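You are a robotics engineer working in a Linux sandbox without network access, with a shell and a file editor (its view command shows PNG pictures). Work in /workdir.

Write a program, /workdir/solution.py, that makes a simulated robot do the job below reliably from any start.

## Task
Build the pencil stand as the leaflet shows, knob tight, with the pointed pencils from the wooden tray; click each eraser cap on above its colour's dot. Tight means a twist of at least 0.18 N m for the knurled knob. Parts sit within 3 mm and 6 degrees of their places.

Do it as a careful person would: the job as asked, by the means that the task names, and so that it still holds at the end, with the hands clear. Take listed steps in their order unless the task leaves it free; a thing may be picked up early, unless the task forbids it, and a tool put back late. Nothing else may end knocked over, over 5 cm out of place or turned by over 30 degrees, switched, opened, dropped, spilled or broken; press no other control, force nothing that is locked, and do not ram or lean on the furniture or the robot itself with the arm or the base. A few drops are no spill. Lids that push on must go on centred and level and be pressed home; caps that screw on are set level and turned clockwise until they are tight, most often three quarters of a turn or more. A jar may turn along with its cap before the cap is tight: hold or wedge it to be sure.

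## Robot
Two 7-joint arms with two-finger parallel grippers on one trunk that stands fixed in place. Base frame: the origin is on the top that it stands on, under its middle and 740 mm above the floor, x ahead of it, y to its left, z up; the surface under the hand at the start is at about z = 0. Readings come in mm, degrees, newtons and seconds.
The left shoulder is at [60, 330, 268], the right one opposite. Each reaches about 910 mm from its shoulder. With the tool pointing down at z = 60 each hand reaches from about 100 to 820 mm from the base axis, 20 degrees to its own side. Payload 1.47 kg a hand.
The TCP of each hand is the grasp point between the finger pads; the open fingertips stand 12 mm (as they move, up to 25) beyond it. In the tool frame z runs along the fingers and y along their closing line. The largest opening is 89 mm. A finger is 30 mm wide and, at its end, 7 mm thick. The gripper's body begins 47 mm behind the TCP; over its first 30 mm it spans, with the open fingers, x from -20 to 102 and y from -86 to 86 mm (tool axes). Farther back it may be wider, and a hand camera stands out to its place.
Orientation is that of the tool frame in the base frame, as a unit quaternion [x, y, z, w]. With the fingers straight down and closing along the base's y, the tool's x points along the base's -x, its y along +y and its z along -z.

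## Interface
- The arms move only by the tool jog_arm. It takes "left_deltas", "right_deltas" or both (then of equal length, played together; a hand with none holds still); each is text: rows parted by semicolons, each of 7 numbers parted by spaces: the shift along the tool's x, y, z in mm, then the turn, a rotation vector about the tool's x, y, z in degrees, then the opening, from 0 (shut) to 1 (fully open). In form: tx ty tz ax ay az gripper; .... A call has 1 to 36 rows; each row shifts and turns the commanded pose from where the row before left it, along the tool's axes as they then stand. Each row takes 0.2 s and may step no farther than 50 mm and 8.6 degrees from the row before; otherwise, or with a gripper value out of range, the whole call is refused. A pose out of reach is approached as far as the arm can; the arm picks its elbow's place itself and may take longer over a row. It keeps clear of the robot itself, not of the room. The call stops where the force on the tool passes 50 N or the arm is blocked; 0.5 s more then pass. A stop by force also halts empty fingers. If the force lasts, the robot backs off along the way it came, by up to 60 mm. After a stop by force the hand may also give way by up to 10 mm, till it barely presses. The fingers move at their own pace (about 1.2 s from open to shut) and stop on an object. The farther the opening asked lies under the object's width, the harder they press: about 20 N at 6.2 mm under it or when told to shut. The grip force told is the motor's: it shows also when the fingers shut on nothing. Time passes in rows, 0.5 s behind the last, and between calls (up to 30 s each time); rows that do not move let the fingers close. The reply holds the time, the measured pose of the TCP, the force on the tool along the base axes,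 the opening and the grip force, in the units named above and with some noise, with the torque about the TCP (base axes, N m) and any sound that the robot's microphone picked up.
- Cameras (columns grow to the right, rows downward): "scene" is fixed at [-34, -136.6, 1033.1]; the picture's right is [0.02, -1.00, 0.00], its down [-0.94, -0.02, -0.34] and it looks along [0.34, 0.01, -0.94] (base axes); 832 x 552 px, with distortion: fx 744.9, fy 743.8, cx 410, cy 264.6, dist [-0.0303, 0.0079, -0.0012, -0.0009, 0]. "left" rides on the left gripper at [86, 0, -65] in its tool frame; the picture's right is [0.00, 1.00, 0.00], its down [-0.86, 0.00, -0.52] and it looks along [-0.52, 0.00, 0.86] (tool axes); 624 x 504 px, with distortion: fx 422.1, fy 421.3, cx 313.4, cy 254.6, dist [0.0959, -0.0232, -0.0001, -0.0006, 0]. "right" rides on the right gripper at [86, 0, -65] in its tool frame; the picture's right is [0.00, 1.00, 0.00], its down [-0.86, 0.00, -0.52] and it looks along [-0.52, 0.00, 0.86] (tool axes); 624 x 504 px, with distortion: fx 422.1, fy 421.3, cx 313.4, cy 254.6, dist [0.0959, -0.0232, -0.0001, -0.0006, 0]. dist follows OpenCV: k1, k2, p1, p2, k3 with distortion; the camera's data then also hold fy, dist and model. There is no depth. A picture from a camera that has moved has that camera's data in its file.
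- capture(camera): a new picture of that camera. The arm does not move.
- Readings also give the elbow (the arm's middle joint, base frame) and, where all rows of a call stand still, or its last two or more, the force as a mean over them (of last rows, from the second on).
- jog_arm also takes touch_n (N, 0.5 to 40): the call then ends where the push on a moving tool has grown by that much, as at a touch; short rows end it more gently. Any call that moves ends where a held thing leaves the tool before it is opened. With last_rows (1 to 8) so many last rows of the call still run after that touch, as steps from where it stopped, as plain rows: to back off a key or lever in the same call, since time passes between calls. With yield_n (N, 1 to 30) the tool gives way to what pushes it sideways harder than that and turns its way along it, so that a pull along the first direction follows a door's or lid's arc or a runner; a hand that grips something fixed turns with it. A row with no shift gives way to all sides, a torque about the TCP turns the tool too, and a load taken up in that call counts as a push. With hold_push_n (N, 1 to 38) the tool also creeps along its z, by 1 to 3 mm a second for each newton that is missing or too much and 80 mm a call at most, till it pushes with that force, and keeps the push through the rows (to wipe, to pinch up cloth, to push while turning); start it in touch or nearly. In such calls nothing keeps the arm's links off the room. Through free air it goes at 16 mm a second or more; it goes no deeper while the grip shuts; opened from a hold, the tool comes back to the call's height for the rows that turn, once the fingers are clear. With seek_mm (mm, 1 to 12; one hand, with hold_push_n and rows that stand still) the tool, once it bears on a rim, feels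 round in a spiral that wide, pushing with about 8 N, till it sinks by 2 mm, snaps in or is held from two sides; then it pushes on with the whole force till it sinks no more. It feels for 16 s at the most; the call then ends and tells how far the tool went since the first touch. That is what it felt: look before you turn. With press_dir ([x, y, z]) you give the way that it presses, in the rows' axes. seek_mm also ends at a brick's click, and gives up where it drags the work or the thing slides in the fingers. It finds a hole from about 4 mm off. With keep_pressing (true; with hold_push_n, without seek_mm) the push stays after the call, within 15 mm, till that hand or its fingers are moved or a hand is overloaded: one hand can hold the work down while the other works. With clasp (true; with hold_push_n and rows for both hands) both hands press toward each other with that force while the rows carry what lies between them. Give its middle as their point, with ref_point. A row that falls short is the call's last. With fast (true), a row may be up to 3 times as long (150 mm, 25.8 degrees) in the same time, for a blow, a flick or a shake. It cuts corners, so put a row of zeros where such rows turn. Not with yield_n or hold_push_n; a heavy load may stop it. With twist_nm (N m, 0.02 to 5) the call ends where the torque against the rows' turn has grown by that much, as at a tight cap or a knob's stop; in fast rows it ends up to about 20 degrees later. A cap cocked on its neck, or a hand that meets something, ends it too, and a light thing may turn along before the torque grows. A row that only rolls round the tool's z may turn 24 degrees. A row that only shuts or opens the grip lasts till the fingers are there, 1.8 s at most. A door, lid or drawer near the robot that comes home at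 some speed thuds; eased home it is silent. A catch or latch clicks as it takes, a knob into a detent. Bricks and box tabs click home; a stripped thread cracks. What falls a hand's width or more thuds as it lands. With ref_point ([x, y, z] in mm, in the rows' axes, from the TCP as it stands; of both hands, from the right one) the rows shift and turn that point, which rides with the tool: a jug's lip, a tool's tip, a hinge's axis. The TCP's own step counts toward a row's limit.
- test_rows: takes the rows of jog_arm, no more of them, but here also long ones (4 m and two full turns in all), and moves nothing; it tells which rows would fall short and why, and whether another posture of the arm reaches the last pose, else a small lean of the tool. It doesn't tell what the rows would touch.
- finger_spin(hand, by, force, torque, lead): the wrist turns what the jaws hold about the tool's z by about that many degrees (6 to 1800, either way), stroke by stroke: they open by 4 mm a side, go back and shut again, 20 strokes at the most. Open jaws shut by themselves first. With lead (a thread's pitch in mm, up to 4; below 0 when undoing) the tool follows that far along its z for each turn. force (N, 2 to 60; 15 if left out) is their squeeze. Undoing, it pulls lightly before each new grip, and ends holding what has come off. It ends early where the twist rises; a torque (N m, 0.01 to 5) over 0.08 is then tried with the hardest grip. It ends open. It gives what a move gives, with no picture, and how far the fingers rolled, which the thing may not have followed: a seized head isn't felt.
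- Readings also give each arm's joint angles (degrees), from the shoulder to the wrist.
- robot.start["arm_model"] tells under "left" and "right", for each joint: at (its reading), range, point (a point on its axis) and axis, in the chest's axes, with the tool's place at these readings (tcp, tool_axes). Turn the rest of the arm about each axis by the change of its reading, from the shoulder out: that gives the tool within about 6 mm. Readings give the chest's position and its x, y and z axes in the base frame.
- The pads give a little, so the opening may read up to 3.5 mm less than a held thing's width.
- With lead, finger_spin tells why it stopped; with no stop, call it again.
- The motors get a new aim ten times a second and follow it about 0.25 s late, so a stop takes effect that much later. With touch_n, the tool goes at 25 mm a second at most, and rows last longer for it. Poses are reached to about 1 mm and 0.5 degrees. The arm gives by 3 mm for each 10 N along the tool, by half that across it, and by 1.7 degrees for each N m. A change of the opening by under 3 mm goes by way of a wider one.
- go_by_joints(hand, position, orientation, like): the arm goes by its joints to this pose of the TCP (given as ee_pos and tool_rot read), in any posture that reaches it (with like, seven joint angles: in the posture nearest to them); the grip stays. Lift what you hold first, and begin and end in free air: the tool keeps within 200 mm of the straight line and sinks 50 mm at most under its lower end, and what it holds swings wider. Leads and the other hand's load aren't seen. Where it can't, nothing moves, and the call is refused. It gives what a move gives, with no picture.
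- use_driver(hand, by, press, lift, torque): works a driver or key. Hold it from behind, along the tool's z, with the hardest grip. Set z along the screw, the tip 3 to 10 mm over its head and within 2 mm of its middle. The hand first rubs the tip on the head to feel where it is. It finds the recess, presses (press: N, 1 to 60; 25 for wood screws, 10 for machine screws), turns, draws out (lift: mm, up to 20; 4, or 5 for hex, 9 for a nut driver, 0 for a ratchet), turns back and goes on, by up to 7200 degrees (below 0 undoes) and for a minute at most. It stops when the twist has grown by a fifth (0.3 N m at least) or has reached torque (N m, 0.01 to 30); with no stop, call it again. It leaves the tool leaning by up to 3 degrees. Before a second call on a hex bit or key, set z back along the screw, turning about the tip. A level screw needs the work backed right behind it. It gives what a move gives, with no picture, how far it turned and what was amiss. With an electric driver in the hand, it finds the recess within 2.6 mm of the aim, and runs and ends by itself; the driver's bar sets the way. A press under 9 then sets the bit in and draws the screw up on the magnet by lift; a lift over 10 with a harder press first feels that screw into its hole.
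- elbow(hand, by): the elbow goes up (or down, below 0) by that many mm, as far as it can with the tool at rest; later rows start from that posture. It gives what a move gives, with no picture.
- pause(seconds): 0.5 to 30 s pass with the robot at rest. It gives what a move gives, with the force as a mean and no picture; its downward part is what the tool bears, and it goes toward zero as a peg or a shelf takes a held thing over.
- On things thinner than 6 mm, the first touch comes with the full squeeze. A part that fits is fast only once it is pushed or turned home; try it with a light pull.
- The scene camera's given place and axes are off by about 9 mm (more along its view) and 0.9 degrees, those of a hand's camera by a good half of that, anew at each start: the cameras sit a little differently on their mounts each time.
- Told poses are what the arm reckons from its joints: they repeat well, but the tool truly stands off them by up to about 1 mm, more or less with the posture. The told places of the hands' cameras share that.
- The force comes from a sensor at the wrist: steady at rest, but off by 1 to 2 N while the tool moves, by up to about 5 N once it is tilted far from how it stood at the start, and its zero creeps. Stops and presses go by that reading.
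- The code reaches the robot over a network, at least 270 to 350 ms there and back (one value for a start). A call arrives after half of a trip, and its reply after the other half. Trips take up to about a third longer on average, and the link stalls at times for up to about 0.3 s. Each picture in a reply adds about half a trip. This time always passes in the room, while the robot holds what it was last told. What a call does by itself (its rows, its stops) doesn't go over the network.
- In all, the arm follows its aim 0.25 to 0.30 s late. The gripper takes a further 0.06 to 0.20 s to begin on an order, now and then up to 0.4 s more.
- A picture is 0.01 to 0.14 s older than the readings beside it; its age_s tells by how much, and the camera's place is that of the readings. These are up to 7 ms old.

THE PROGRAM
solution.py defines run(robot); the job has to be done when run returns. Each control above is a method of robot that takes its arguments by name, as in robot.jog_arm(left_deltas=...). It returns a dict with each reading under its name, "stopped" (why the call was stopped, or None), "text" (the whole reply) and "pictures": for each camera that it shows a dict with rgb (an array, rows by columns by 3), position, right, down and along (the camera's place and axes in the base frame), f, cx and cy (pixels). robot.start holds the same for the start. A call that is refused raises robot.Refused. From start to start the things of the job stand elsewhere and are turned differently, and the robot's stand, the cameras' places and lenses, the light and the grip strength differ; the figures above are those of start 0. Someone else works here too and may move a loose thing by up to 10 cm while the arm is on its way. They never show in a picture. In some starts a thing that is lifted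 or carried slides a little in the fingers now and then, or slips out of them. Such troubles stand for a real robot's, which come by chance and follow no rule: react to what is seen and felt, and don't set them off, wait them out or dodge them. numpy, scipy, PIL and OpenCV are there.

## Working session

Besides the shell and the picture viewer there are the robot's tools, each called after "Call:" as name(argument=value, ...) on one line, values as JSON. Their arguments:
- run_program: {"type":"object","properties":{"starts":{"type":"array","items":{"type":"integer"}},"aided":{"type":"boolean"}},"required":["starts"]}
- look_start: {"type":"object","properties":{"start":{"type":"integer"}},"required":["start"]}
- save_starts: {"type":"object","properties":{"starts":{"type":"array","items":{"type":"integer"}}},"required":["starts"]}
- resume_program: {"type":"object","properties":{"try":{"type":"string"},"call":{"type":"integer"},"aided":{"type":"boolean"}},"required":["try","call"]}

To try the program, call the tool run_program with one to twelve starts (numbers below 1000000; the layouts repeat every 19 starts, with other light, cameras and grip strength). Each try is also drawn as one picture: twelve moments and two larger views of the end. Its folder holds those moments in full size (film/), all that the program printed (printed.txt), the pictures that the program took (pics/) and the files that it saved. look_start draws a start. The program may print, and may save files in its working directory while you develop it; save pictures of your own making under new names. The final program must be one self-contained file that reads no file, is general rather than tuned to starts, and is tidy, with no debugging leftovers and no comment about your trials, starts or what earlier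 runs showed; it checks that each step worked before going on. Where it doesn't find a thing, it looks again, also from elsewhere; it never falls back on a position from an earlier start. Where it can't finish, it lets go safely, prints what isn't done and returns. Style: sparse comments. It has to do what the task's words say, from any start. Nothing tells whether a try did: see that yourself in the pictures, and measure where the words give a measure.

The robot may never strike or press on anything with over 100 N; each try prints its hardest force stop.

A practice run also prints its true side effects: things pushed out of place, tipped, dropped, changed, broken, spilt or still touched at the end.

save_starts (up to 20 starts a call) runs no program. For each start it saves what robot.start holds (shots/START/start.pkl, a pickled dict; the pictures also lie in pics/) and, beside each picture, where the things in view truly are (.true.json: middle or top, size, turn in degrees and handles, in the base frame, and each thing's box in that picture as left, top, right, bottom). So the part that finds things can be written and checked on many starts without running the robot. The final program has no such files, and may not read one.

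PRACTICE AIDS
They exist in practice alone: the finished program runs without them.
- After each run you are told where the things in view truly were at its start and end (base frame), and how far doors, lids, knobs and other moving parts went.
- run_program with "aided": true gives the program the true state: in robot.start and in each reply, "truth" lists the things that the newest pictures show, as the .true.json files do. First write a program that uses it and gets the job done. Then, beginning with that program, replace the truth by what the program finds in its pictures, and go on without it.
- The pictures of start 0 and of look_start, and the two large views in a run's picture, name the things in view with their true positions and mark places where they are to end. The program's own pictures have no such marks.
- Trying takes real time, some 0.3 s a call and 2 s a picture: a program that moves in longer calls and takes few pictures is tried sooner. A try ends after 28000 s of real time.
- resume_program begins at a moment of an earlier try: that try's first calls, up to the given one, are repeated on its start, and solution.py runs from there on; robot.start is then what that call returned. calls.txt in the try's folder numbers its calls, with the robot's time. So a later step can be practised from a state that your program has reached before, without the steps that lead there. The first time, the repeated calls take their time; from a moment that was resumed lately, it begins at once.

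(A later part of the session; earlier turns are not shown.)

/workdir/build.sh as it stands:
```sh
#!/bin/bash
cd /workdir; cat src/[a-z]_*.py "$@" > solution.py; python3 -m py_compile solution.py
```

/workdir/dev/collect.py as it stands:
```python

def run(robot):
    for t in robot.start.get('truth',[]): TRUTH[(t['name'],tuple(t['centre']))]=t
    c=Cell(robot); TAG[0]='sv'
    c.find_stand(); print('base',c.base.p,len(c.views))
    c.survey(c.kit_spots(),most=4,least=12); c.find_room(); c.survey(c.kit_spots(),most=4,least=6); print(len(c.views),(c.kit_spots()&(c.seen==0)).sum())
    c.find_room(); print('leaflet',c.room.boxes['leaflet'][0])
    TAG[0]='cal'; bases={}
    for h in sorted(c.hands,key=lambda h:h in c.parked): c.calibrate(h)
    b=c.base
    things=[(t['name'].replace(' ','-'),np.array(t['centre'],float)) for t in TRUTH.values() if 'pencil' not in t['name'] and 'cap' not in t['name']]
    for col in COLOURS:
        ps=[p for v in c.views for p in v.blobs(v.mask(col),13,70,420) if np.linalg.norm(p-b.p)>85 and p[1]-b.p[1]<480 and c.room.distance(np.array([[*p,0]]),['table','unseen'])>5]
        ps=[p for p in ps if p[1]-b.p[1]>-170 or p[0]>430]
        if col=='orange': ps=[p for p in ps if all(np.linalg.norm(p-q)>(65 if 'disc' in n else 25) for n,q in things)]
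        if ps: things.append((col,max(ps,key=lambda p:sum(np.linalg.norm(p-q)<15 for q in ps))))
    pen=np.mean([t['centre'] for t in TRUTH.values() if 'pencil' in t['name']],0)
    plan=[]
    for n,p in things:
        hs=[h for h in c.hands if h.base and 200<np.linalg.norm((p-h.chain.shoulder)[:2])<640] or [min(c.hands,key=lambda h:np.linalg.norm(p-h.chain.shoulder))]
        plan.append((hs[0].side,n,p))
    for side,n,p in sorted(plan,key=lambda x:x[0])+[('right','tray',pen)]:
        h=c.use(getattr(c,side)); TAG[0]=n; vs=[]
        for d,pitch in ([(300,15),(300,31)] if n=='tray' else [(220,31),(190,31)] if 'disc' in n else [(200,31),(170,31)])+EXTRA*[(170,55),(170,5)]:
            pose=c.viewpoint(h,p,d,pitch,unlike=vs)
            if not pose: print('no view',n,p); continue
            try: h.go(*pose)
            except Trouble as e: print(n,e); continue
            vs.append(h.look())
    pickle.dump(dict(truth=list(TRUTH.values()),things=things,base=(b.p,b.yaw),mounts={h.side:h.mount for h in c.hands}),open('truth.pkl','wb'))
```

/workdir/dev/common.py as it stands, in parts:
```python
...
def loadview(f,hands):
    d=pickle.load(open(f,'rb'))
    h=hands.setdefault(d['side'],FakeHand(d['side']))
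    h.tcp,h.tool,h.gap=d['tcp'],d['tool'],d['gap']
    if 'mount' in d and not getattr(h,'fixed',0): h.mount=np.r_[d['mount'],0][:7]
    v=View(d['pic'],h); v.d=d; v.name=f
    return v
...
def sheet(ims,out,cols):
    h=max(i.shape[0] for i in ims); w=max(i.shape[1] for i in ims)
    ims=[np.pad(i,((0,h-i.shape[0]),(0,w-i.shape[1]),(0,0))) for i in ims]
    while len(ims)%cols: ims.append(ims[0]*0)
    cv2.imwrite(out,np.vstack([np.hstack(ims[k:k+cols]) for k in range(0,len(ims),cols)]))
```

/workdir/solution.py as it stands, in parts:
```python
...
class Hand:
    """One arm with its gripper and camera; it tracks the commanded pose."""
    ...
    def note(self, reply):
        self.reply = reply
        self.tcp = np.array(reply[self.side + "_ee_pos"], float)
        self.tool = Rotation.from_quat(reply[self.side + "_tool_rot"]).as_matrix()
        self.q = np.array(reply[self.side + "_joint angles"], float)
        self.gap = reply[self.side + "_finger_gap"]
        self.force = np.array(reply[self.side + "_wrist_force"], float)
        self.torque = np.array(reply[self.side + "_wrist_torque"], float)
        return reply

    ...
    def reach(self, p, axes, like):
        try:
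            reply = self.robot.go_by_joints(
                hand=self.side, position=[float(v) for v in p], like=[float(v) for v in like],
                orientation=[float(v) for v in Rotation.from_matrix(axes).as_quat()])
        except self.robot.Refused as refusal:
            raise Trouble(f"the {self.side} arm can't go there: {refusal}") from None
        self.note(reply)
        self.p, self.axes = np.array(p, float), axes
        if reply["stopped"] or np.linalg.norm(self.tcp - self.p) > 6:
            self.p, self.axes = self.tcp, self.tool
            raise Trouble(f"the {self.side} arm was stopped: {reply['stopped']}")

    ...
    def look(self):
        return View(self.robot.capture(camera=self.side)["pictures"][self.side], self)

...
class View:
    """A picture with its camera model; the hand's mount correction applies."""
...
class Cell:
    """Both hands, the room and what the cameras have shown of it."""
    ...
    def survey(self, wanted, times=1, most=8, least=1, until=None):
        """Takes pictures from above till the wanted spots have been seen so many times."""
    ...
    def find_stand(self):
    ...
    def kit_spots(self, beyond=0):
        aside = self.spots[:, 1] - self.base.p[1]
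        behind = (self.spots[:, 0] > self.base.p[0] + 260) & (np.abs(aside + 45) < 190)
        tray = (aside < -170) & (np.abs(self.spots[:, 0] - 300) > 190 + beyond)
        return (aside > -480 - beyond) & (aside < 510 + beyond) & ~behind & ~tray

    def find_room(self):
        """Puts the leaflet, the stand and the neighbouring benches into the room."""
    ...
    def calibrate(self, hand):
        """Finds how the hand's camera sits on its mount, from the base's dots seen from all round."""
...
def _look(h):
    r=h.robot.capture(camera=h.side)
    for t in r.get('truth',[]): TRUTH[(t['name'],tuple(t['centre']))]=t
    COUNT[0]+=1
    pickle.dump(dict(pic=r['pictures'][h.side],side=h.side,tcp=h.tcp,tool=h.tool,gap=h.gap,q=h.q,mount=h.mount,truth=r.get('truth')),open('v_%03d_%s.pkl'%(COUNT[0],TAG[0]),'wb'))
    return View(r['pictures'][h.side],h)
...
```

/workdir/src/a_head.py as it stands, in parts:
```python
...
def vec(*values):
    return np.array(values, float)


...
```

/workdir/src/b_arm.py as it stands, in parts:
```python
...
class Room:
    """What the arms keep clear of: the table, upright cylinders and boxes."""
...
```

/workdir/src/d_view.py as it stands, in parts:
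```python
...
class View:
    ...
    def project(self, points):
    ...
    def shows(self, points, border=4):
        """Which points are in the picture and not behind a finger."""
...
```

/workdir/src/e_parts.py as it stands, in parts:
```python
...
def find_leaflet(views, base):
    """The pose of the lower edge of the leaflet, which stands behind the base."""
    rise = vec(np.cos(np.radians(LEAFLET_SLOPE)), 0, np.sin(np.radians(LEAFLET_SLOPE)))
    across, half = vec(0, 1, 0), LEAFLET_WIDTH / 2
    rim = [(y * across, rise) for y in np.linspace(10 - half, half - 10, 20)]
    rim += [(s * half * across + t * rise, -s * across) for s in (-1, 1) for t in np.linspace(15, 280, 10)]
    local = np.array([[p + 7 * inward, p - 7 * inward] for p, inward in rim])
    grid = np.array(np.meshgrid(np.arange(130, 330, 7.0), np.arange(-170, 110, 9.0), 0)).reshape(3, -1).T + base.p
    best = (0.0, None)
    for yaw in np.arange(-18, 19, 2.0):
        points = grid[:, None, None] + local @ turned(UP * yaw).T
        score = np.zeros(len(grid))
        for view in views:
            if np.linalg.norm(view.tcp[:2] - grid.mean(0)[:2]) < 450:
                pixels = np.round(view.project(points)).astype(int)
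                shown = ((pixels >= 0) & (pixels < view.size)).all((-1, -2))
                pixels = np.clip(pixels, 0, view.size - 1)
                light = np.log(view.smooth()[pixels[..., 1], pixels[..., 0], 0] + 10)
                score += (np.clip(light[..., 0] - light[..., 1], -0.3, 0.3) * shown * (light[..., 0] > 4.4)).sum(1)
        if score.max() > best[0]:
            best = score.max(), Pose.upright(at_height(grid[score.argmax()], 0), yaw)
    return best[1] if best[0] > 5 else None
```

Call:
run_program(starts=[1,2,7,10,12,18], aided=true)

```text
start 1: the program crashed; ended at 67 s after 36 calls; force stops 0; side effects: none; picture: runs/007_start1/film.png
truly, at the start (base frame, mm): socket disc middle [199.0, -188.0, 14.0], turned -85.0 degrees; brass spacer middle [268.0, -38.0, 13.0], turned 79.0 degrees; guide disc middle [39.0, -147.0, 13.0], turned 23.0 degrees; top collar middle [429.0, -321.0, 10.0], turned 108.0 degrees; pointed pencil middle [288.0, -534.0, 35.0], turned 160.0 degrees; pointed pencil middle [280.0, -565.0, 35.0], turned -20.0 degrees; pointed pencil middle [258.0, -625.0, 35.0], turned 160.0 degrees; pointed pencil middle [246.0, -655.0, 35.0], turned 160.0 degrees; pointed pencil middle [227.0, -716.0, 34.0], turned -20.0 degrees; pointed pencil middle [212.0, -745.0, 35.0], turned 160.0 degrees; knurled knob middle [364.0, 62.0, 13.0], turned 65.0 degrees; small sign middle [320.0, -44.0, 20.0], turned 57.0 degrees; eraser cap middle [543.0, -145.0, 13.0], turned -70.0 degrees; eraser cap middle [552.0, -91.0, 13.0], turned 89.0 degrees; eraser cap middle [384.0, -242.0, 13.0], turned 93.0 degrees; eraser cap middle [483.0, 64.0, 13.0], turned 98.0 degrees
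truly, at the end (base frame, mm): socket disc middle [199.0, -188.0, 14.0], turned -85.0 degrees; brass spacer middle [268.0, -38.0, 13.0], turned 79.0 degrees; guide disc middle [39.0, -147.0, 13.0], turned 23.0 degrees; top collar middle [429.0, -321.0, 10.0], turned 108.0 degrees; pointed pencil middle [288.0, -534.0, 35.0], turned 160.0 degrees; pointed pencil middle [280.0, -565.0, 35.0], turned -20.0 degrees; pointed pencil middle [258.0, -625.0, 35.0], turned 160.0 degrees; pointed pencil middle [246.0, -655.0, 35.0], turned 160.0 degrees; pointed pencil middle [227.0, -716.0, 34.0], turned -20.0 degrees; pointed pencil middle [212.0, -745.0, 35.0], turned 160.0 degrees; knurled knob middle [364.0, 62.0, 13.0], turned 65.0 degrees; small sign middle [320.0, -44.0, 20.0], turned 57.0 degrees; eraser cap middle [543.0, -145.0, 13.0], turned -70.0 degrees; eraser cap middle [552.0, -91.0, 13.0], turned 89.0 degrees; eraser cap middle [384.0, -242.0, 13.0], turned 93.0 degrees; eraser cap middle [483.0, 64.0, 13.0], turned 98.0 degrees
base [ 267.93 -342.94    4.83] 2
7 40
leaflet [ 669.18 -390.38   80.14]
right [-1.79 -2.57 -0.07 -0.15 -0.29  0.47  1.64] [ 269.03 -345.08    0.  ] 89.9 0.8670520231213873
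Traceback (most recent call last):
  File "solution.py", line 826, in run
    for h in sorted(c.hands,key=lambda h:h in c.parked): c.calibrate(h)
                                                         ~~~~~~~~~~~^^^
  File "solution.py", line 782, in calibrate
    hand.go(*pose)
    ~~~~~~~^^^^^^^
  File "solution.py", line 278, in go
    self.reach(p, axes, like)
    ~~~~~~~~~~^^^^^^^^^^^^^^^
  File "solution.py", line 288, in reach
    raise Trouble(f"the {self.side} arm can't go there: {refusal}") from None
<run_path>.Trouble: the left arm can't go there: it found no way there; nothing moved

start 2: the program ran to its end; ended at 206 s after 118 calls; force stops 0; side effects: none; picture: runs/007_start2/film.png
truly, at the start (base frame, mm): socket disc middle [285.0, 270.0, 14.0], turned -90.0 degrees; brass spacer middle [454.0, -17.0, 13.0], turned -111.0 degrees; guide disc middle [323.0, 418.0, 13.0], turned -166.0 degrees; top collar middle [594.0, 411.0, 10.0], turned -92.0 degrees; pointed pencil middle [267.0, -32.0, 35.0], turned 169.0 degrees; pointed pencil middle [263.0, -64.0, 35.0], turned -11.0 degrees; pointed pencil middle [250.0, -126.0, 35.0], turned 169.0 degrees; pointed pencil middle [242.0, -158.0, 35.0], turned 169.0 degrees; pointed pencil middle [232.0, -221.0, 34.0], turned -11.0 degrees; pointed pencil middle [222.0, -251.0, 35.0], turned 169.0 degrees; knurled knob middle [397.0, -21.0, 13.0], turned 92.0 degrees; small sign middle [141.0, 110.0, 20.0], turned 171.0 degrees; eraser cap middle [422.0, 168.0, 13.0], turned 79.0 degrees; eraser cap middle [507.0, 397.0, 13.0], turned -58.0 degrees; eraser cap middle [481.0, 167.0, 13.0], turned -174.0 degrees; eraser cap middle [377.0, 279.0, 13.0], turned 106.0 degrees
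truly, at the end (base frame, mm): socket disc middle [285.0, 270.0, 14.0], turned -90.0 degrees; brass spacer middle [454.0, -17.0, 13.0], turned -111.0 degrees; guide disc middle [323.0, 418.0, 13.0], turned -166.0 degrees; top collar middle [594.0, 411.0, 10.0], turned -92.0 degrees; pointed pencil middle [267.0, -32.0, 35.0], turned 169.0 degrees; pointed pencil middle [263.0, -64.0, 35.0], turned -11.0 degrees; pointed pencil middle [250.0, -126.0, 35.0], turned 169.0 degrees; pointed pencil middle [242.0, -158.0, 35.0], turned 169.0 degrees; pointed pencil middle [232.0, -221.0, 34.0], turned -11.0 degrees; pointed pencil middle [222.0, -251.0, 35.0], turned 169.0 degrees; knurled knob middle [397.0, -21.0, 13.0], turned 92.0 degrees; small sign middle [141.0, 110.0, 20.0], turned 171.0 degrees; eraser cap middle [422.0, 168.0, 13.0], turned 79.0 degrees; eraser cap middle [507.0, 397.0, 13.0], turned -58.0 degrees; eraser cap middle [481.0, 167.0, 13.0], turned -174.0 degrees; eraser cap middle [377.0, 279.0, 13.0], turned 106.0 degrees
base [323.77 101.53  -1.87] 2
6 44
leaflet [711.03 105.97  80.14]
left [ 0.59 -0.92 -2.12 -0.25  0.01  0.14 -0.1 ] [320.42 104.48   0.  ] 89.97 0.8671875
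right [ 1.54 -1.05 -2.54 -0.09  0.47  0.48  0.16] [318.69 104.21   0.  ] 89.99 0.9310344827586207

start 7: the program ran to its end; ended at 191 s after 114 calls; force stops 0; side effects: none; picture: runs/007_start7/film.png
truly, at the start (base frame, mm): brass spacer middle [408.0, -491.0, 13.0], turned -102.0 degrees; guide disc middle [286.0, 0.0, 13.0], turned 6.0 degrees; top collar middle [202.0, -344.0, 10.0], turned 104.0 degrees; pointed pencil middle [177.0, -449.0, 35.0], turned -166.0 degrees; pointed pencil middle [187.0, -479.0, 35.0], turned 14.0 degrees; pointed pencil middle [202.0, -542.0, 35.0], turned -166.0 degrees; pointed pencil middle [208.0, -573.0, 35.0], turned -166.0 degrees; pointed pencil middle [226.0, -635.0, 34.0], turned 14.0 degrees; pointed pencil middle [229.0, -667.0, 35.0], turned -166.0 degrees; knurled knob middle [396.0, 52.0, 13.0], turned 33.0 degrees; small sign middle [473.0, 146.0, 20.0], turned 148.0 degrees; eraser cap middle [504.0, -408.0, 13.0], turned -84.0 degrees; eraser cap middle [332.0, -186.0, 13.0], turned -162.0 degrees; eraser cap middle [261.0, -144.0, 13.0], turned 177.0 degrees; eraser cap middle [406.0, -85.0, 13.0], turned -60.0 degrees; eraser cap middle [437.0, -232.0, 13.0], turned 54.0 degrees
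truly, at the end (base frame, mm): socket disc middle [123.0, -194.0, 14.0], turned 87.0 degrees; brass spacer middle [408.0, -491.0, 13.0], turned -102.0 degrees; guide disc middle [286.0, 0.0, 13.0], turned 6.0 degrees; top collar middle [202.0, -344.0, 10.0], turned 104.0 degrees; pointed pencil middle [177.0, -449.0, 35.0], turned -166.0 degrees; pointed pencil middle [187.0, -479.0, 35.0], turned 14.0 degrees; pointed pencil middle [202.0, -542.0, 35.0], turned -166.0 degrees; pointed pencil middle [208.0, -573.0, 35.0], turned -166.0 degrees; pointed pencil middle [226.0, -635.0, 34.0], turned 14.0 degrees; pointed pencil middle [229.0, -667.0, 35.0], turned -166.0 degrees; knurled knob middle [396.0, 52.0, 13.0], turned 33.0 degrees; small sign middle [473.0, 146.0, 20.0], turned 148.0 degrees; eraser cap middle [504.0, -408.0, 13.0], turned -84.0 degrees; eraser cap middle [332.0, -186.0, 13.0], turned -162.0 degrees; eraser cap middle [261.0, -144.0, 13.0], turned 177.0 degrees; eraser cap middle [406.0, -85.0, 13.0], turned -60.0 degrees
base [ 313.18 -300.42  -10.79] 2
7 44
leaflet [ 721.54 -290.42   80.14]
right [-4.17 -5.42 -2.02  0.28  0.09 -0.02  0.56] [ 318.71 -295.59    0.  ] 89.96 0.8742857142857143
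left [ 2.46  2.17 -7.78 -0.39  0.46 -0.3  -1.07] [ 320.16 -295.44    0.  ] 89.79 0.8670520231213873

start 10: the program ran to its end; ended at 231 s after 130 calls; force stops 0; side effects: none; picture: runs/007_start10/film.png
truly, at the start (base frame, mm): socket disc middle [290.0, 61.0, 14.0], turned -89.0 degrees; brass spacer middle [482.0, -96.0, 13.0], turned 153.0 degrees; guide disc middle [110.0, 144.0, 13.0], turned -82.0 degrees; top collar middle [564.0, 222.0, 10.0], turned 84.0 degrees; pointed pencil middle [266.0, -294.0, 35.0], turned -161.0 degrees; pointed pencil middle [279.0, -324.0, 35.0], turned 19.0 degrees; pointed pencil middle [299.0, -384.0, 35.0], turned -161.0 degrees; pointed pencil middle [308.0, -415.0, 35.0], turned -161.0 degrees; pointed pencil middle [331.0, -475.0, 34.0], turned 19.0 degrees; pointed pencil middle [338.0, -506.0, 35.0], turned -161.0 degrees; knurled knob middle [355.0, 170.0, 13.0], turned 102.0 degrees; small sign middle [560.0, 328.0, 20.0], turned 102.0 degrees; eraser cap middle [429.0, -158.0, 13.0], turned 116.0 degrees; eraser cap middle [285.0, 156.0, 13.0], turned -168.0 degrees; eraser cap middle [546.0, 146.0, 13.0], turned -75.0 degrees; eraser cap middle [360.0, -221.0, 13.0], turned 170.0 degrees
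truly, at the end (base frame, mm): socket disc middle [290.0, 61.0, 14.0], turned -89.0 degrees; brass spacer middle [482.0, -96.0, 13.0], turned 153.0 degrees; guide disc middle [110.0, 144.0, 13.0], turned -82.0 degrees; top collar middle [564.0, 222.0, 10.0], turned 84.0 degrees; pointed pencil middle [266.0, -294.0, 35.0], turned -161.0 degrees; pointed pencil middle [279.0, -324.0, 35.0], turned 19.0 degrees; pointed pencil middle [299.0, -384.0, 35.0], turned -161.0 degrees; pointed pencil middle [308.0, -415.0, 35.0], turned -161.0 degrees; pointed pencil middle [331.0, -475.0, 34.0], turned 19.0 degrees; pointed pencil middle [338.0, -506.0, 35.0], turned -161.0 degrees; knurled knob middle [355.0, 170.0, 13.0], turned 102.0 degrees; small sign middle [560.0, 328.0, 20.0], turned 102.0 degrees; eraser cap middle [429.0, -158.0, 13.0], turned 116.0 degrees; eraser cap middle [285.0, 156.0, 13.0], turned -168.0 degrees; eraser cap middle [546.0, 146.0, 13.0], turned -75.0 degrees; eraser cap middle [360.0, -221.0, 13.0], turned 170.0 degrees
base [318.15 -97.59  -3.57] 1
7 38
leaflet [ 698.41 -129.15   80.14]
left [ 3.15  2.36 -2.01  0.03 -0.21  0.08  0.04] [320.49 -95.26   0.  ] 89.91 0.9388888888888889
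right [ 4.91 -1.11 -2.86  0.13  0.02  0.08  0.02] [320.1  -96.19   0.  ] 90.13 0.9337748344370861

start 12: the program ran to its end; ended at 188 s after 107 calls; force stops 0; side effects: none; picture: runs/007_start12/film.png
truly, at the start (base frame, mm): socket disc middle [219.0, 372.0, 14.0], turned 177.0 degrees; brass spacer middle [652.0, 489.0, 13.0], turned 151.0 degrees; guide disc middle [285.0, 510.0, 13.0], turned -90.0 degrees; top collar middle [441.0, 232.0, 10.0], turned 16.0 degrees; pointed pencil middle [289.0, 34.0, 35.0], turned 153.0 degrees; pointed pencil middle [276.0, 5.0, 35.0], turned -27.0 degrees; pointed pencil middle [247.0, -52.0, 35.0], turned 153.0 degrees; pointed pencil middle [231.0, -80.0, 35.0], turned 153.0 degrees; pointed pencil middle [204.0, -138.0, 34.0], turned -27.0 degrees; pointed pencil middle [186.0, -165.0, 35.0], turned 153.0 degrees; knurled knob middle [483.0, 163.0, 13.0], turned 124.0 degrees; small sign middle [116.0, 509.0, 20.0], turned -152.0 degrees; eraser cap middle [422.0, 418.0, 13.0], turned -118.0 degrees; eraser cap middle [510.0, 590.0, 13.0], turned -162.0 degrees; eraser cap middle [348.0, 328.0, 13.0], turned -164.0 degrees; eraser cap middle [168.0, 481.0, 13.0], turned 37.0 degrees
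truly, at the end (base frame, mm): socket disc middle [219.0, 372.0, 14.0], turned 177.0 degrees; brass spacer middle [652.0, 489.0, 13.0], turned 151.0 degrees; guide disc middle [285.0, 510.0, 13.0], turned -90.0 degrees; top collar middle [441.0, 232.0, 10.0], turned 16.0 degrees; pointed pencil middle [289.0, 34.0, 35.0], turned 153.0 degrees; pointed pencil middle [276.0, 5.0, 35.0], turned -27.0 degrees; pointed pencil middle [247.0, -52.0, 35.0], turned 153.0 degrees; pointed pencil middle [231.0, -80.0, 35.0], turned 153.0 degrees; pointed pencil middle [204.0, -138.0, 34.0], turned -27.0 degrees; pointed pencil middle [186.0, -165.0, 35.0], turned 153.0 degrees; knurled knob middle [483.0, 163.0, 13.0], turned 124.0 degrees; small sign middle [116.0, 509.0, 20.0], turned -152.0 degrees; eraser cap middle [422.0, 418.0, 13.0], turned -118.0 degrees; eraser cap middle [510.0, 590.0, 13.0], turned -162.0 degrees; eraser cap middle [348.0, 328.0, 13.0], turned -164.0 degrees; eraser cap middle [168.0, 481.0, 13.0], turned 37.0 degrees
base [320.86 206.5  -17.49] 2
6 27
leaflet [722.22 162.5   80.14]
left [ 0.51  0.77  0.59 -0.57 -0.16  0.23 -0.21] [318.6 205.7   0. ] 89.65 0.8867924528301887
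right [ -0.51   0.03 -13.25  -0.81   0.28   0.02   1.54] [320.45 206.85   0.  ] 90.3 0.8827160493827161

start 18: the program ran to its end; ended at 211 s after 120 calls; force stops 0; side effects: none; picture: runs/007_start18/film.png
truly, at the start (base frame, mm): socket disc middle [290.0, 159.0, 14.0], turned -3.0 degrees; brass spacer middle [535.0, 395.0, 13.0], turned 163.0 degrees; guide disc middle [281.0, 317.0, 13.0], turned -90.0 degrees; top collar middle [406.0, 208.0, 10.0], turned 20.0 degrees; pointed pencil middle [354.0, -188.0, 35.0], turned 171.0 degrees; pointed pencil middle [351.0, -220.0, 35.0], turned -9.0 degrees; pointed pencil middle [340.0, -283.0, 35.0], turned 171.0 degrees; pointed pencil middle [334.0, -314.0, 35.0], turned 171.0 degrees; pointed pencil middle [326.0, -378.0, 34.0], turned -9.0 degrees; pointed pencil middle [317.0, -409.0, 35.0], turned 171.0 degrees; knurled knob middle [413.0, 144.0, 13.0], turned -99.0 degrees; small sign middle [375.0, 364.0, 20.0], turned -2.0 degrees; eraser cap middle [178.0, 289.0, 13.0], turned 116.0 degrees; eraser cap middle [444.0, 332.0, 13.0], turned -69.0 degrees; eraser cap middle [436.0, 17.0, 13.0], turned 171.0 degrees; eraser cap middle [561.0, 313.0, 13.0], turned 144.0 degrees
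truly, at the end (base frame, mm): socket disc middle [290.0, 159.0, 14.0], turned -3.0 degrees; brass spacer middle [535.0, 395.0, 13.0], turned 163.0 degrees; guide disc middle [281.0, 317.0, 13.0], turned -90.0 degrees; top collar middle [406.0, 208.0, 10.0], turned 20.0 degrees; pointed pencil middle [354.0, -188.0, 35.0], turned 171.0 degrees; pointed pencil middle [351.0, -220.0, 35.0], turned -9.0 degrees; pointed pencil middle [340.0, -283.0, 35.0], turned 171.0 degrees; pointed pencil middle [334.0, -314.0, 35.0], turned 171.0 degrees; pointed pencil middle [326.0, -378.0, 34.0], turned -9.0 degrees; pointed pencil middle [317.0, -409.0, 35.0], turned 171.0 degrees; knurled knob middle [413.0, 144.0, 13.0], turned -99.0 degrees; small sign middle [375.0, 364.0, 20.0], turned -2.0 degrees; eraser cap middle [178.0, 289.0, 13.0], turned 116.0 degrees; eraser cap middle [444.0, 332.0, 13.0], turned -69.0 degrees; eraser cap middle [436.0, 17.0, 13.0], turned 171.0 degrees; eraser cap middle [561.0, 313.0, 13.0], turned 144.0 degrees
base [325.51   4.23   3.12] 1
6 43
leaflet [621.87 113.23  80.14]
left [-1.08 -2.57  3.81  0.12  0.2  -0.63  0.29] [321.84   4.45   0.  ] 90.44 0.756578947368421
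right [-0.35  3.46  2.89 -0.37  0.12 -0.65  0.72] [320.35   3.83   0.  ] 90.01 0.8736263736263736
```

```bash
cd /workdir && tail -7 runs/007_start1/calls.txt | cut -c1-330; python3 - <<'E'
exec(open('/workdir/dev/common.py').read())
ims=[]
for s in (1,2,7,10,12,18):
    hands={}; vs=[loadview(f,hands) for f in sorted(glob.glob(f'runs/007_start{s}/v_*_sv.pkl'))]
    base=[b for b in map(find_base,vs) if b][0][0]
    L=find_leaflet(vs,base); print(s,L.p-base.p,L.yaw)
    rise=vec(np.cos(np.radians(57)),0,np.sin(np.radians(57)))
    pts=np.array([vec(0,y,0) for y in np.linspace(-211,211,40)]+[vec(0,y,0)+t*rise for y in (-211,211) for t in np.linspace(0,308,20)])
    vs.sort(key=lambda v:-v.shows(L(pts)).sum())
    for v in vs[:(4 if s==18 else 1)]:
        im=v.rgb[:,:,::-1].copy()
        for u in v.project(L(pts)): cv2.circle(im,tuple(int(a) for a in u),3,(255,255,0),-1)
        ims.append(cv2.resize(im,None,fx=.55,fy=.55,interpolation=cv2.INTER_AREA))
sheet(ims,'tmp/a.png',5)
E
```

```text
29 51.9 s go_by_joints
30 52.2 s capture
31 55.3 s go_by_joints
32 57.7 s go_by_joints
33 60.8 s go_by_joints
34 63.7 s go_by_joints
35 66.6 s go_by_joints
1 [242.   -53.    -4.83] 2.0
2 [228.    10.     1.87] -2.0
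7 [249.    10.    10.79] 0.0
10 [221.   -26.     3.57] -2.0
12 [242.   -44.    17.49] 0.0
18 [137.   109.    -3.12] 0.0
```

View /workdir/tmp/a.png

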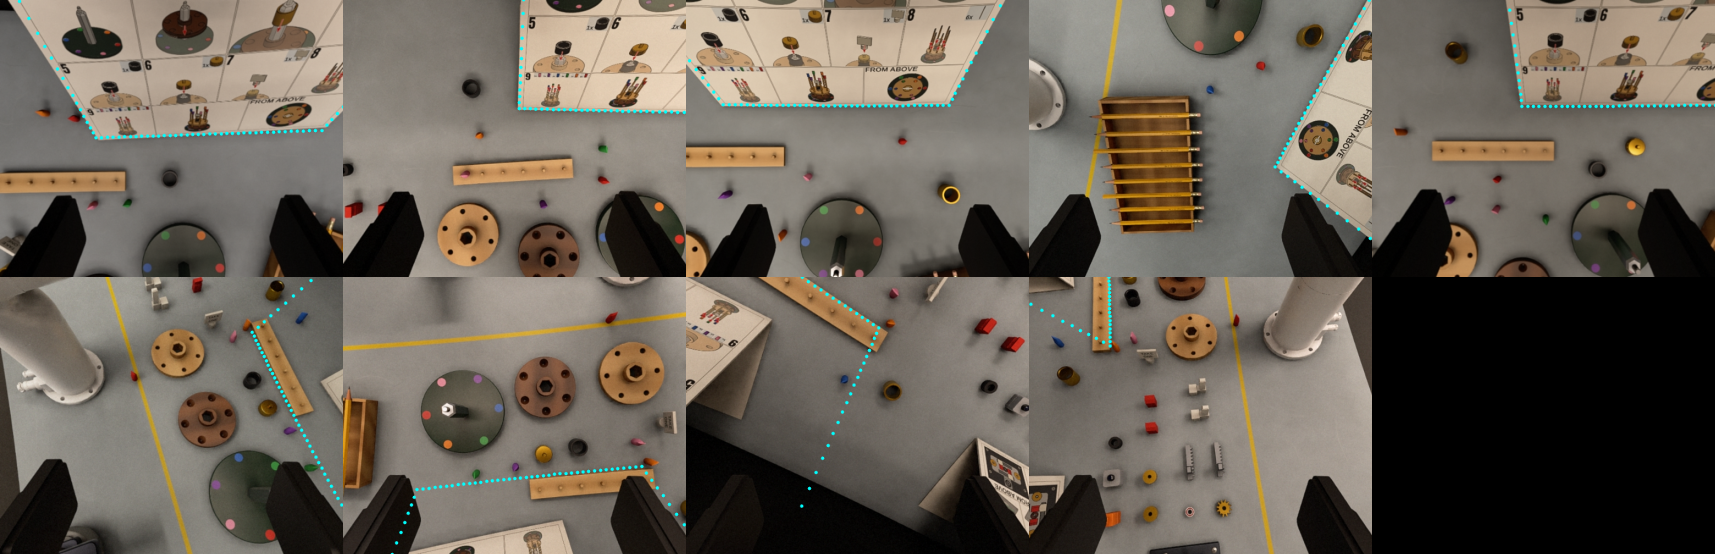

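```bash
cd /workdir && cat > dev/rec.py <<'E'

import pickle, traceback, time
TRUTH={}; COUNT=[0]; TAG=['']; LOG=open('log.txt','w'); CALLS=[0]
np.set_printoptions(precision=2,suppress=True,linewidth=200)
def log(*a): print(*a,file=LOG,flush=True)
def _caller():
    names=[f.name for f in traceback.extract_stack()[:-2] if f.filename.endswith('solution.py') and f.name not in ('run','_look','call','jog','reach','<module>','<lambda>','_run')]
    return names
def _look(h):
    r=h.robot.capture(camera=h.side)
    for t in r.get('truth',[]): TRUTH[(t['name'],tuple(t['centre']))]=t
    COUNT[0]+=1
    tag=TAG[0] or [n for n in _caller() if not n.startswith('<')][-1]
    pickle.dump(dict(pic=r['pictures'][h.side],side=h.side,tcp=h.tcp,tool=h.tool,gap=h.gap,q=h.q,mount=h.mount,truth=r.get('truth'),call=CALLS[0]),open('v_%03d_%s.pkl'%(COUNT[0],tag),'wb'))
    log('   view',COUNT[0],tag)
    return View(r['pictures'][h.side],h)
Hand.look=_look
class Logged:
    def __init__(s,r): s._r=r; s.start=r.start; s.Refused=r.Refused
    def __getattr__(s,name):
        f=getattr(s._r,name)
        def call(**k):
            side=k.get('hand') or k.get('camera') or ('left' if 'left_deltas' in k else 'right')
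            short={a:(np.round(v,1).tolist() if isinstance(v,list) else v if not a.endswith('deltas') else '%dx[%s]'%(v.count(';')+1,' '.join('%g'%round(float(x),2) for x in v.split(';')[0].split()))) for a,v in k.items() if a not in('hand','orientation')}
            try: r=f(**k)
            except s.Refused as e:
                log('REFUSED',name,side,short,e); raise
            CALLS[0]+=1
            if name!='capture':
                extra=r.get('stopped') or ''
                for l in r['text'].split('\n'):
                    if not l.startswith(('time_s','left_','right_','chest','stopped')) and 'joints allow' not in l: extra+=' | '+l
                log(CALLS[0],'%.0fs'%r['time_s'],'/'.join(_caller()[-3:]),side[0],*short.values() if name=='go_by_joints' else [str(short).replace("'",'').replace('left_deltas: ','').replace('right_deltas: ','')],'->',np.round(r[side+'_ee_pos'],1).tolist(),'F',r[side+'_wrist_force'],'Tz',r[side+'_wrist_torque'][2],'gap',r[side+'_finger_gap'],extra)
            return r
        return call
E
sed -i 's/^def run(robot):/def run(robot):\n    robot=Logged(robot)/' dev/collect.py
sed -i 's/light = np.log(view.smooth()\[pixels\[..., 1\], pixels\[..., 0\], 0\] + 10)/light = np.log(view.smooth()[pixels[..., 1], pixels[..., 0], 2] + 10)/; s/(light\[..., 0\] > 4.4)/(light[..., 0] > 4.3)/' src/e_parts.py
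python3 - <<'E'
exec(open('/workdir/dev/common.py').read())
for s in (1,2,7,10,12,18):
    hands={}; vs=[loadview(f,hands) for f in sorted(glob.glob(f'runs/007_start{s}/v_*_sv.pkl'))]
    base=[b for b in map(find_base,vs) if b][0][0]
    L=find_leaflet(vs,base); print(s,L and (L.p-base.p,L.yaw))
E
cat > tmp/e1.py <<'E'
def run(robot):
    robot=Logged(robot)
    c=Cell(robot); TAG[0]='sv'
    c.find_stand(); c.survey(c.kit_spots(),most=4,least=12); c.find_room(); c.survey(c.kit_spots(),most=4,least=6); c.find_room()
    for h in sorted(c.hands,key=lambda h:h in c.parked): c.calibrate(h)
E
./build.sh dev/rec.py tmp/e1.py
```

```text
1 (array([242.  , -53.  ,  -4.83]), np.float64(2.0))
2 (array([228.  ,  10.  ,   1.87]), np.float64(-2.0))
7 (array([249.  ,  10.  ,  10.79]), np.float64(0.0))
10 (array([221.  , -26.  ,   3.57]), np.float64(-2.0))
12 (array([242.  , -44.  ,  17.49]), np.float64(0.0))
18 (array([235.  , -44.  ,  -3.12]), np.float64(6.000000000000001))
```

Call:
run_program(starts=[1])

```text
start 1: the program crashed; ended at 64 s after 36 calls; force stops 0; side effects: none; picture: runs/008_start1/film.png
truly, at the start (base frame, mm): socket disc middle [199.0, -188.0, 14.0], turned -85.0 degrees; brass spacer middle [268.0, -38.0, 13.0], turned 79.0 degrees; guide disc middle [39.0, -147.0, 13.0], turned 23.0 degrees; top collar middle [429.0, -321.0, 10.0], turned 108.0 degrees; pointed pencil middle [288.0, -534.0, 35.0], turned 160.0 degrees; pointed pencil middle [280.0, -565.0, 35.0], turned -20.0 degrees; pointed pencil middle [258.0, -625.0, 35.0], turned 160.0 degrees; pointed pencil middle [246.0, -655.0, 35.0], turned 160.0 degrees; pointed pencil middle [227.0, -716.0, 34.0], turned -20.0 degrees; pointed pencil middle [212.0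, -745.0, 35.0], turned 160.0 degrees; knurled knob middle [364.0, 62.0, 13.0], turned 65.0 degrees; small sign middle [320.0, -44.0, 20.0], turned 57.0 degrees; eraser cap middle [543.0, -145.0, 13.0], turned -70.0 degrees; eraser cap middle [552.0, -91.0, 13.0], turned 89.0 degrees; eraser cap middle [384.0, -242.0, 13.0], turned 93.0 degrees; eraser cap middle [483.0, 64.0, 13.0], turned 98.0 degrees
truly, at the end (base frame, mm): socket disc middle [199.0, -188.0, 14.0], turned -85.0 degrees; brass spacer middle [268.0, -38.0, 13.0], turned 79.0 degrees; guide disc middle [39.0, -147.0, 13.0], turned 23.0 degrees; top collar middle [429.0, -321.0, 10.0], turned 108.0 degrees; pointed pencil middle [288.0, -534.0, 35.0], turned 160.0 degrees; pointed pencil middle [280.0, -565.0, 35.0], turned -20.0 degrees; pointed pencil middle [258.0, -625.0, 35.0], turned 160.0 degrees; pointed pencil middle [246.0, -655.0, 35.0], turned 160.0 degrees; pointed pencil middle [227.0, -716.0, 34.0], turned -20.0 degrees; pointed pencil middle [212.0, -745.0, 35.0], turned 160.0 degrees; knurled knob middle [364.0, 62.0, 13.0], turned 65.0 degrees; small sign middle [320.0, -44.0, 20.0], turned 57.0 degrees; eraser cap middle [543.0, -145.0, 13.0], turned -70.0 degrees; eraser cap middle [552.0, -91.0, 13.0], turned 89.0 degrees; eraser cap middle [384.0, -242.0, 13.0], turned 93.0 degrees; eraser cap middle [483.0, 64.0, 13.0], turned 98.0 degrees
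right [-1.33 -2.44 -0.56 -0.16 -0.39  0.54  1.21] [ 268.99 -345.17    0.  ] 89.81 0.867816091954023
Traceback (most recent call last):
  File "solution.py", line 846, in run
    for h in sorted(c.hands,key=lambda h:h in c.parked): c.calibrate(h)
                                                         ~~~~~~~~~~~^^^
  File "solution.py", line 782, in calibrate
    hand.go(*pose)
    ~~~~~~~^^^^^^^
  File "solution.py", line 278, in go
    self.reach(p, axes, like)
    ~~~~~~~~~~^^^^^^^^^^^^^^^
  File "solution.py", line 288, in reach
    raise Trouble(f"the {self.side} arm can't go there: {refusal}") from None
<run_path>.Trouble: the left arm can't go there: it found no way there; nothing moved
```

```bash
cd /workdir && tail -12 runs/008_start1/log.txt | cut -c1-400
```

```text
25 45s calibrate/go r [341.8, -342.3, 134.1] [-2.0, -13.2, 0.0, 145.5, -0.7, 66.5, -1.6] -> [342.1, -341.5, 134.6] F [0.2, -0.4, -0.8] Tz -0.02 gap 88.9 
   view 10 sv
27 48s calibrate/go r [290.4, -303.5, 218.9] [0.7, -55.4, 0.0, 161.2, 6.6, 70.7, -61.3] -> [290.4, -303.4, 218.5] F [-0.2, 0.1, -0.2] Tz -0.01 gap 88.9 
   view 11 sv
29 51s calibrate/go r [260.7, -335.1, 141.2] [-6.2, -48.8, 0.0, 169.3, 5.0, 65.3, -143.5] -> [260.7, -334.7, 141.6] F [0.3, -0.5, -0.3] Tz 0.0 gap 88.9 
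   view 12 sv
31 54s use/park/go r [253.9, -569.0, 282.9] [-53.6, -31.2, 0.6, 136.0, 2.9, 78.0, -72.1] -> [254.2, -569.3, 283.2] F [0.4, 0.1, 0.0] Tz 0.0 gap 88.9 
32 57s use/park/go r [-9.4, -723.8, 400.0] [-100.0, -13.5, 0.0, 102.8, 0.0, 90.7, -0.0] -> [-10.2, -723.3, 400.1] F [0.0, -0.1, 0.1] Tz 0.0 gap 88.9 
33 59s calibrate/go l [442.0, 672.0, 365.0] [-40.0, 7.6, -1.9, 85.2, -0.2, 87.2, -50.0] -> [443.5, 669.6, 364.6] F [0.2, -0.2, -0.5] Tz 0.0 gap 88.9 
34 61s calibrate/go l [648.4, 160.4, 290.4] [16.9, 28.9, -0.9, 67.6, -0.1, 83.6, -100.6] -> [648.2, 158.5, 290.6] F [-0.7, 0.1, -0.3] Tz -0.01 gap 88.9 
35 64s calibrate/go l [251.3, -327.5, 184.0] [73.7, 50.2, -0.0, 49.9, 0.1, 80.0, -151.3] -> [250.4, -328.1, 184.6] F [-0.2, -0.1, 0.2] Tz -0.01 gap 88.9 
REFUSED go_by_joints left {'position': [251.3, -327.5, 134.0], 'like': [73.7, 50.7, 0.0, 57.3, 0.1, 72.2, -151.3]} it found no way there; nothing moved
```

```bash
cd /workdir && cat > tmp/e1.py <<'E'
def run(robot):
    h=Hand(robot,'left',Room())
    print(robot.test_rows(left_deltas='0 0 10 0 0 0 1;'*4+'0 0 10 0 0 0 1')['text'][:600])
    for z in (134,150,165):
        for like in (None,[73.7, 50.7, 0.0, 57.3, 0.1, 72.2, -151.3]):
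            try:
                r=robot.go_by_joints(hand='left',position=[251.3,-327.5,z],orientation=list(robot.start['left_tool_rot']),**({'like':like} if like else {})); print(z,like,r['left_joint angles']); return
            except robot.Refused as e: print(z,like,e)
E
./build.sh tmp/e1.py
```

```text
(no output)
```

Call:
resume_program(try="008_start1", call=35)

```text
start 1: the program ran to its end; ended at 66 s after 2 calls; force stops 0; side effects: none; picture: runs/009_start1/film.png
truly, at the start (base frame, mm): socket disc middle [199.0, -188.0, 14.0], turned -85.0 degrees; brass spacer middle [268.0, -38.0, 13.0], turned 79.0 degrees; guide disc middle [39.0, -147.0, 13.0], turned 23.0 degrees; top collar middle [429.0, -321.0, 10.0], turned 108.0 degrees; pointed pencil middle [288.0, -534.0, 35.0], turned 160.0 degrees; pointed pencil middle [280.0, -565.0, 35.0], turned -20.0 degrees; pointed pencil middle [258.0, -625.0, 35.0], turned 160.0 degrees; pointed pencil middle [246.0, -655.0, 35.0], turned 160.0 degrees; pointed pencil middle [227.0, -716.0, 34.0], turned -20.0 degrees; pointed pencil middle [212.0, -745.0, 35.0], turned 160.0 degrees; knurled knob middle [364.0, 62.0, 13.0], turned 65.0 degrees; small sign middle [320.0, -44.0, 20.0], turned 57.0 degrees; eraser cap middle [543.0, -145.0, 13.0], turned -70.0 degrees; eraser cap middle [552.0, -91.0, 13.0], turned 89.0 degrees; eraser cap middle [384.0, -242.0, 13.0], turned 93.0 degrees; eraser cap middle [483.0, 64.0, 13.0], turned 98.0 degrees
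truly, at the end (base frame, mm): socket disc middle [199.0, -188.0, 14.0], turned -85.0 degrees; brass spacer middle [268.0, -38.0, 13.0], turned 79.0 degrees; guide disc middle [39.0, -147.0, 13.0], turned 23.0 degrees; top collar middle [429.0, -321.0, 10.0], turned 108.0 degrees; pointed pencil middle [288.0, -534.0, 35.0], turned 160.0 degrees; pointed pencil middle [280.0, -565.0, 35.0], turned -20.0 degrees; pointed pencil middle [258.0, -625.0, 35.0], turned 160.0 degrees; pointed pencil middle [246.0, -655.0, 35.0], turned 160.0 degrees; pointed pencil middle [227.0, -716.0, 34.0], turned -20.0 degrees; pointed pencil middle [212.0, -745.0, 35.0], turned 160.0 degrees; knurled knob middle [364.0, 62.0, 13.0], turned 65.0 degrees; small sign middle [320.0, -44.0, 20.0], turned 57.0 degrees; eraser cap middle [543.0, -145.0, 13.0], turned -70.0 degrees; eraser cap middle [552.0, -91.0, 13.0], turned 89.0 degrees; eraser cap middle [384.0, -242.0, 13.0], turned 93.0 degrees; eraser cap middle [483.0, 64.0, 13.0], turned 98.0 degrees
every row is in reach
134 None [64.7, 51.8, 17.3, 57.0, -14.2, 73.3, -145.2]
```

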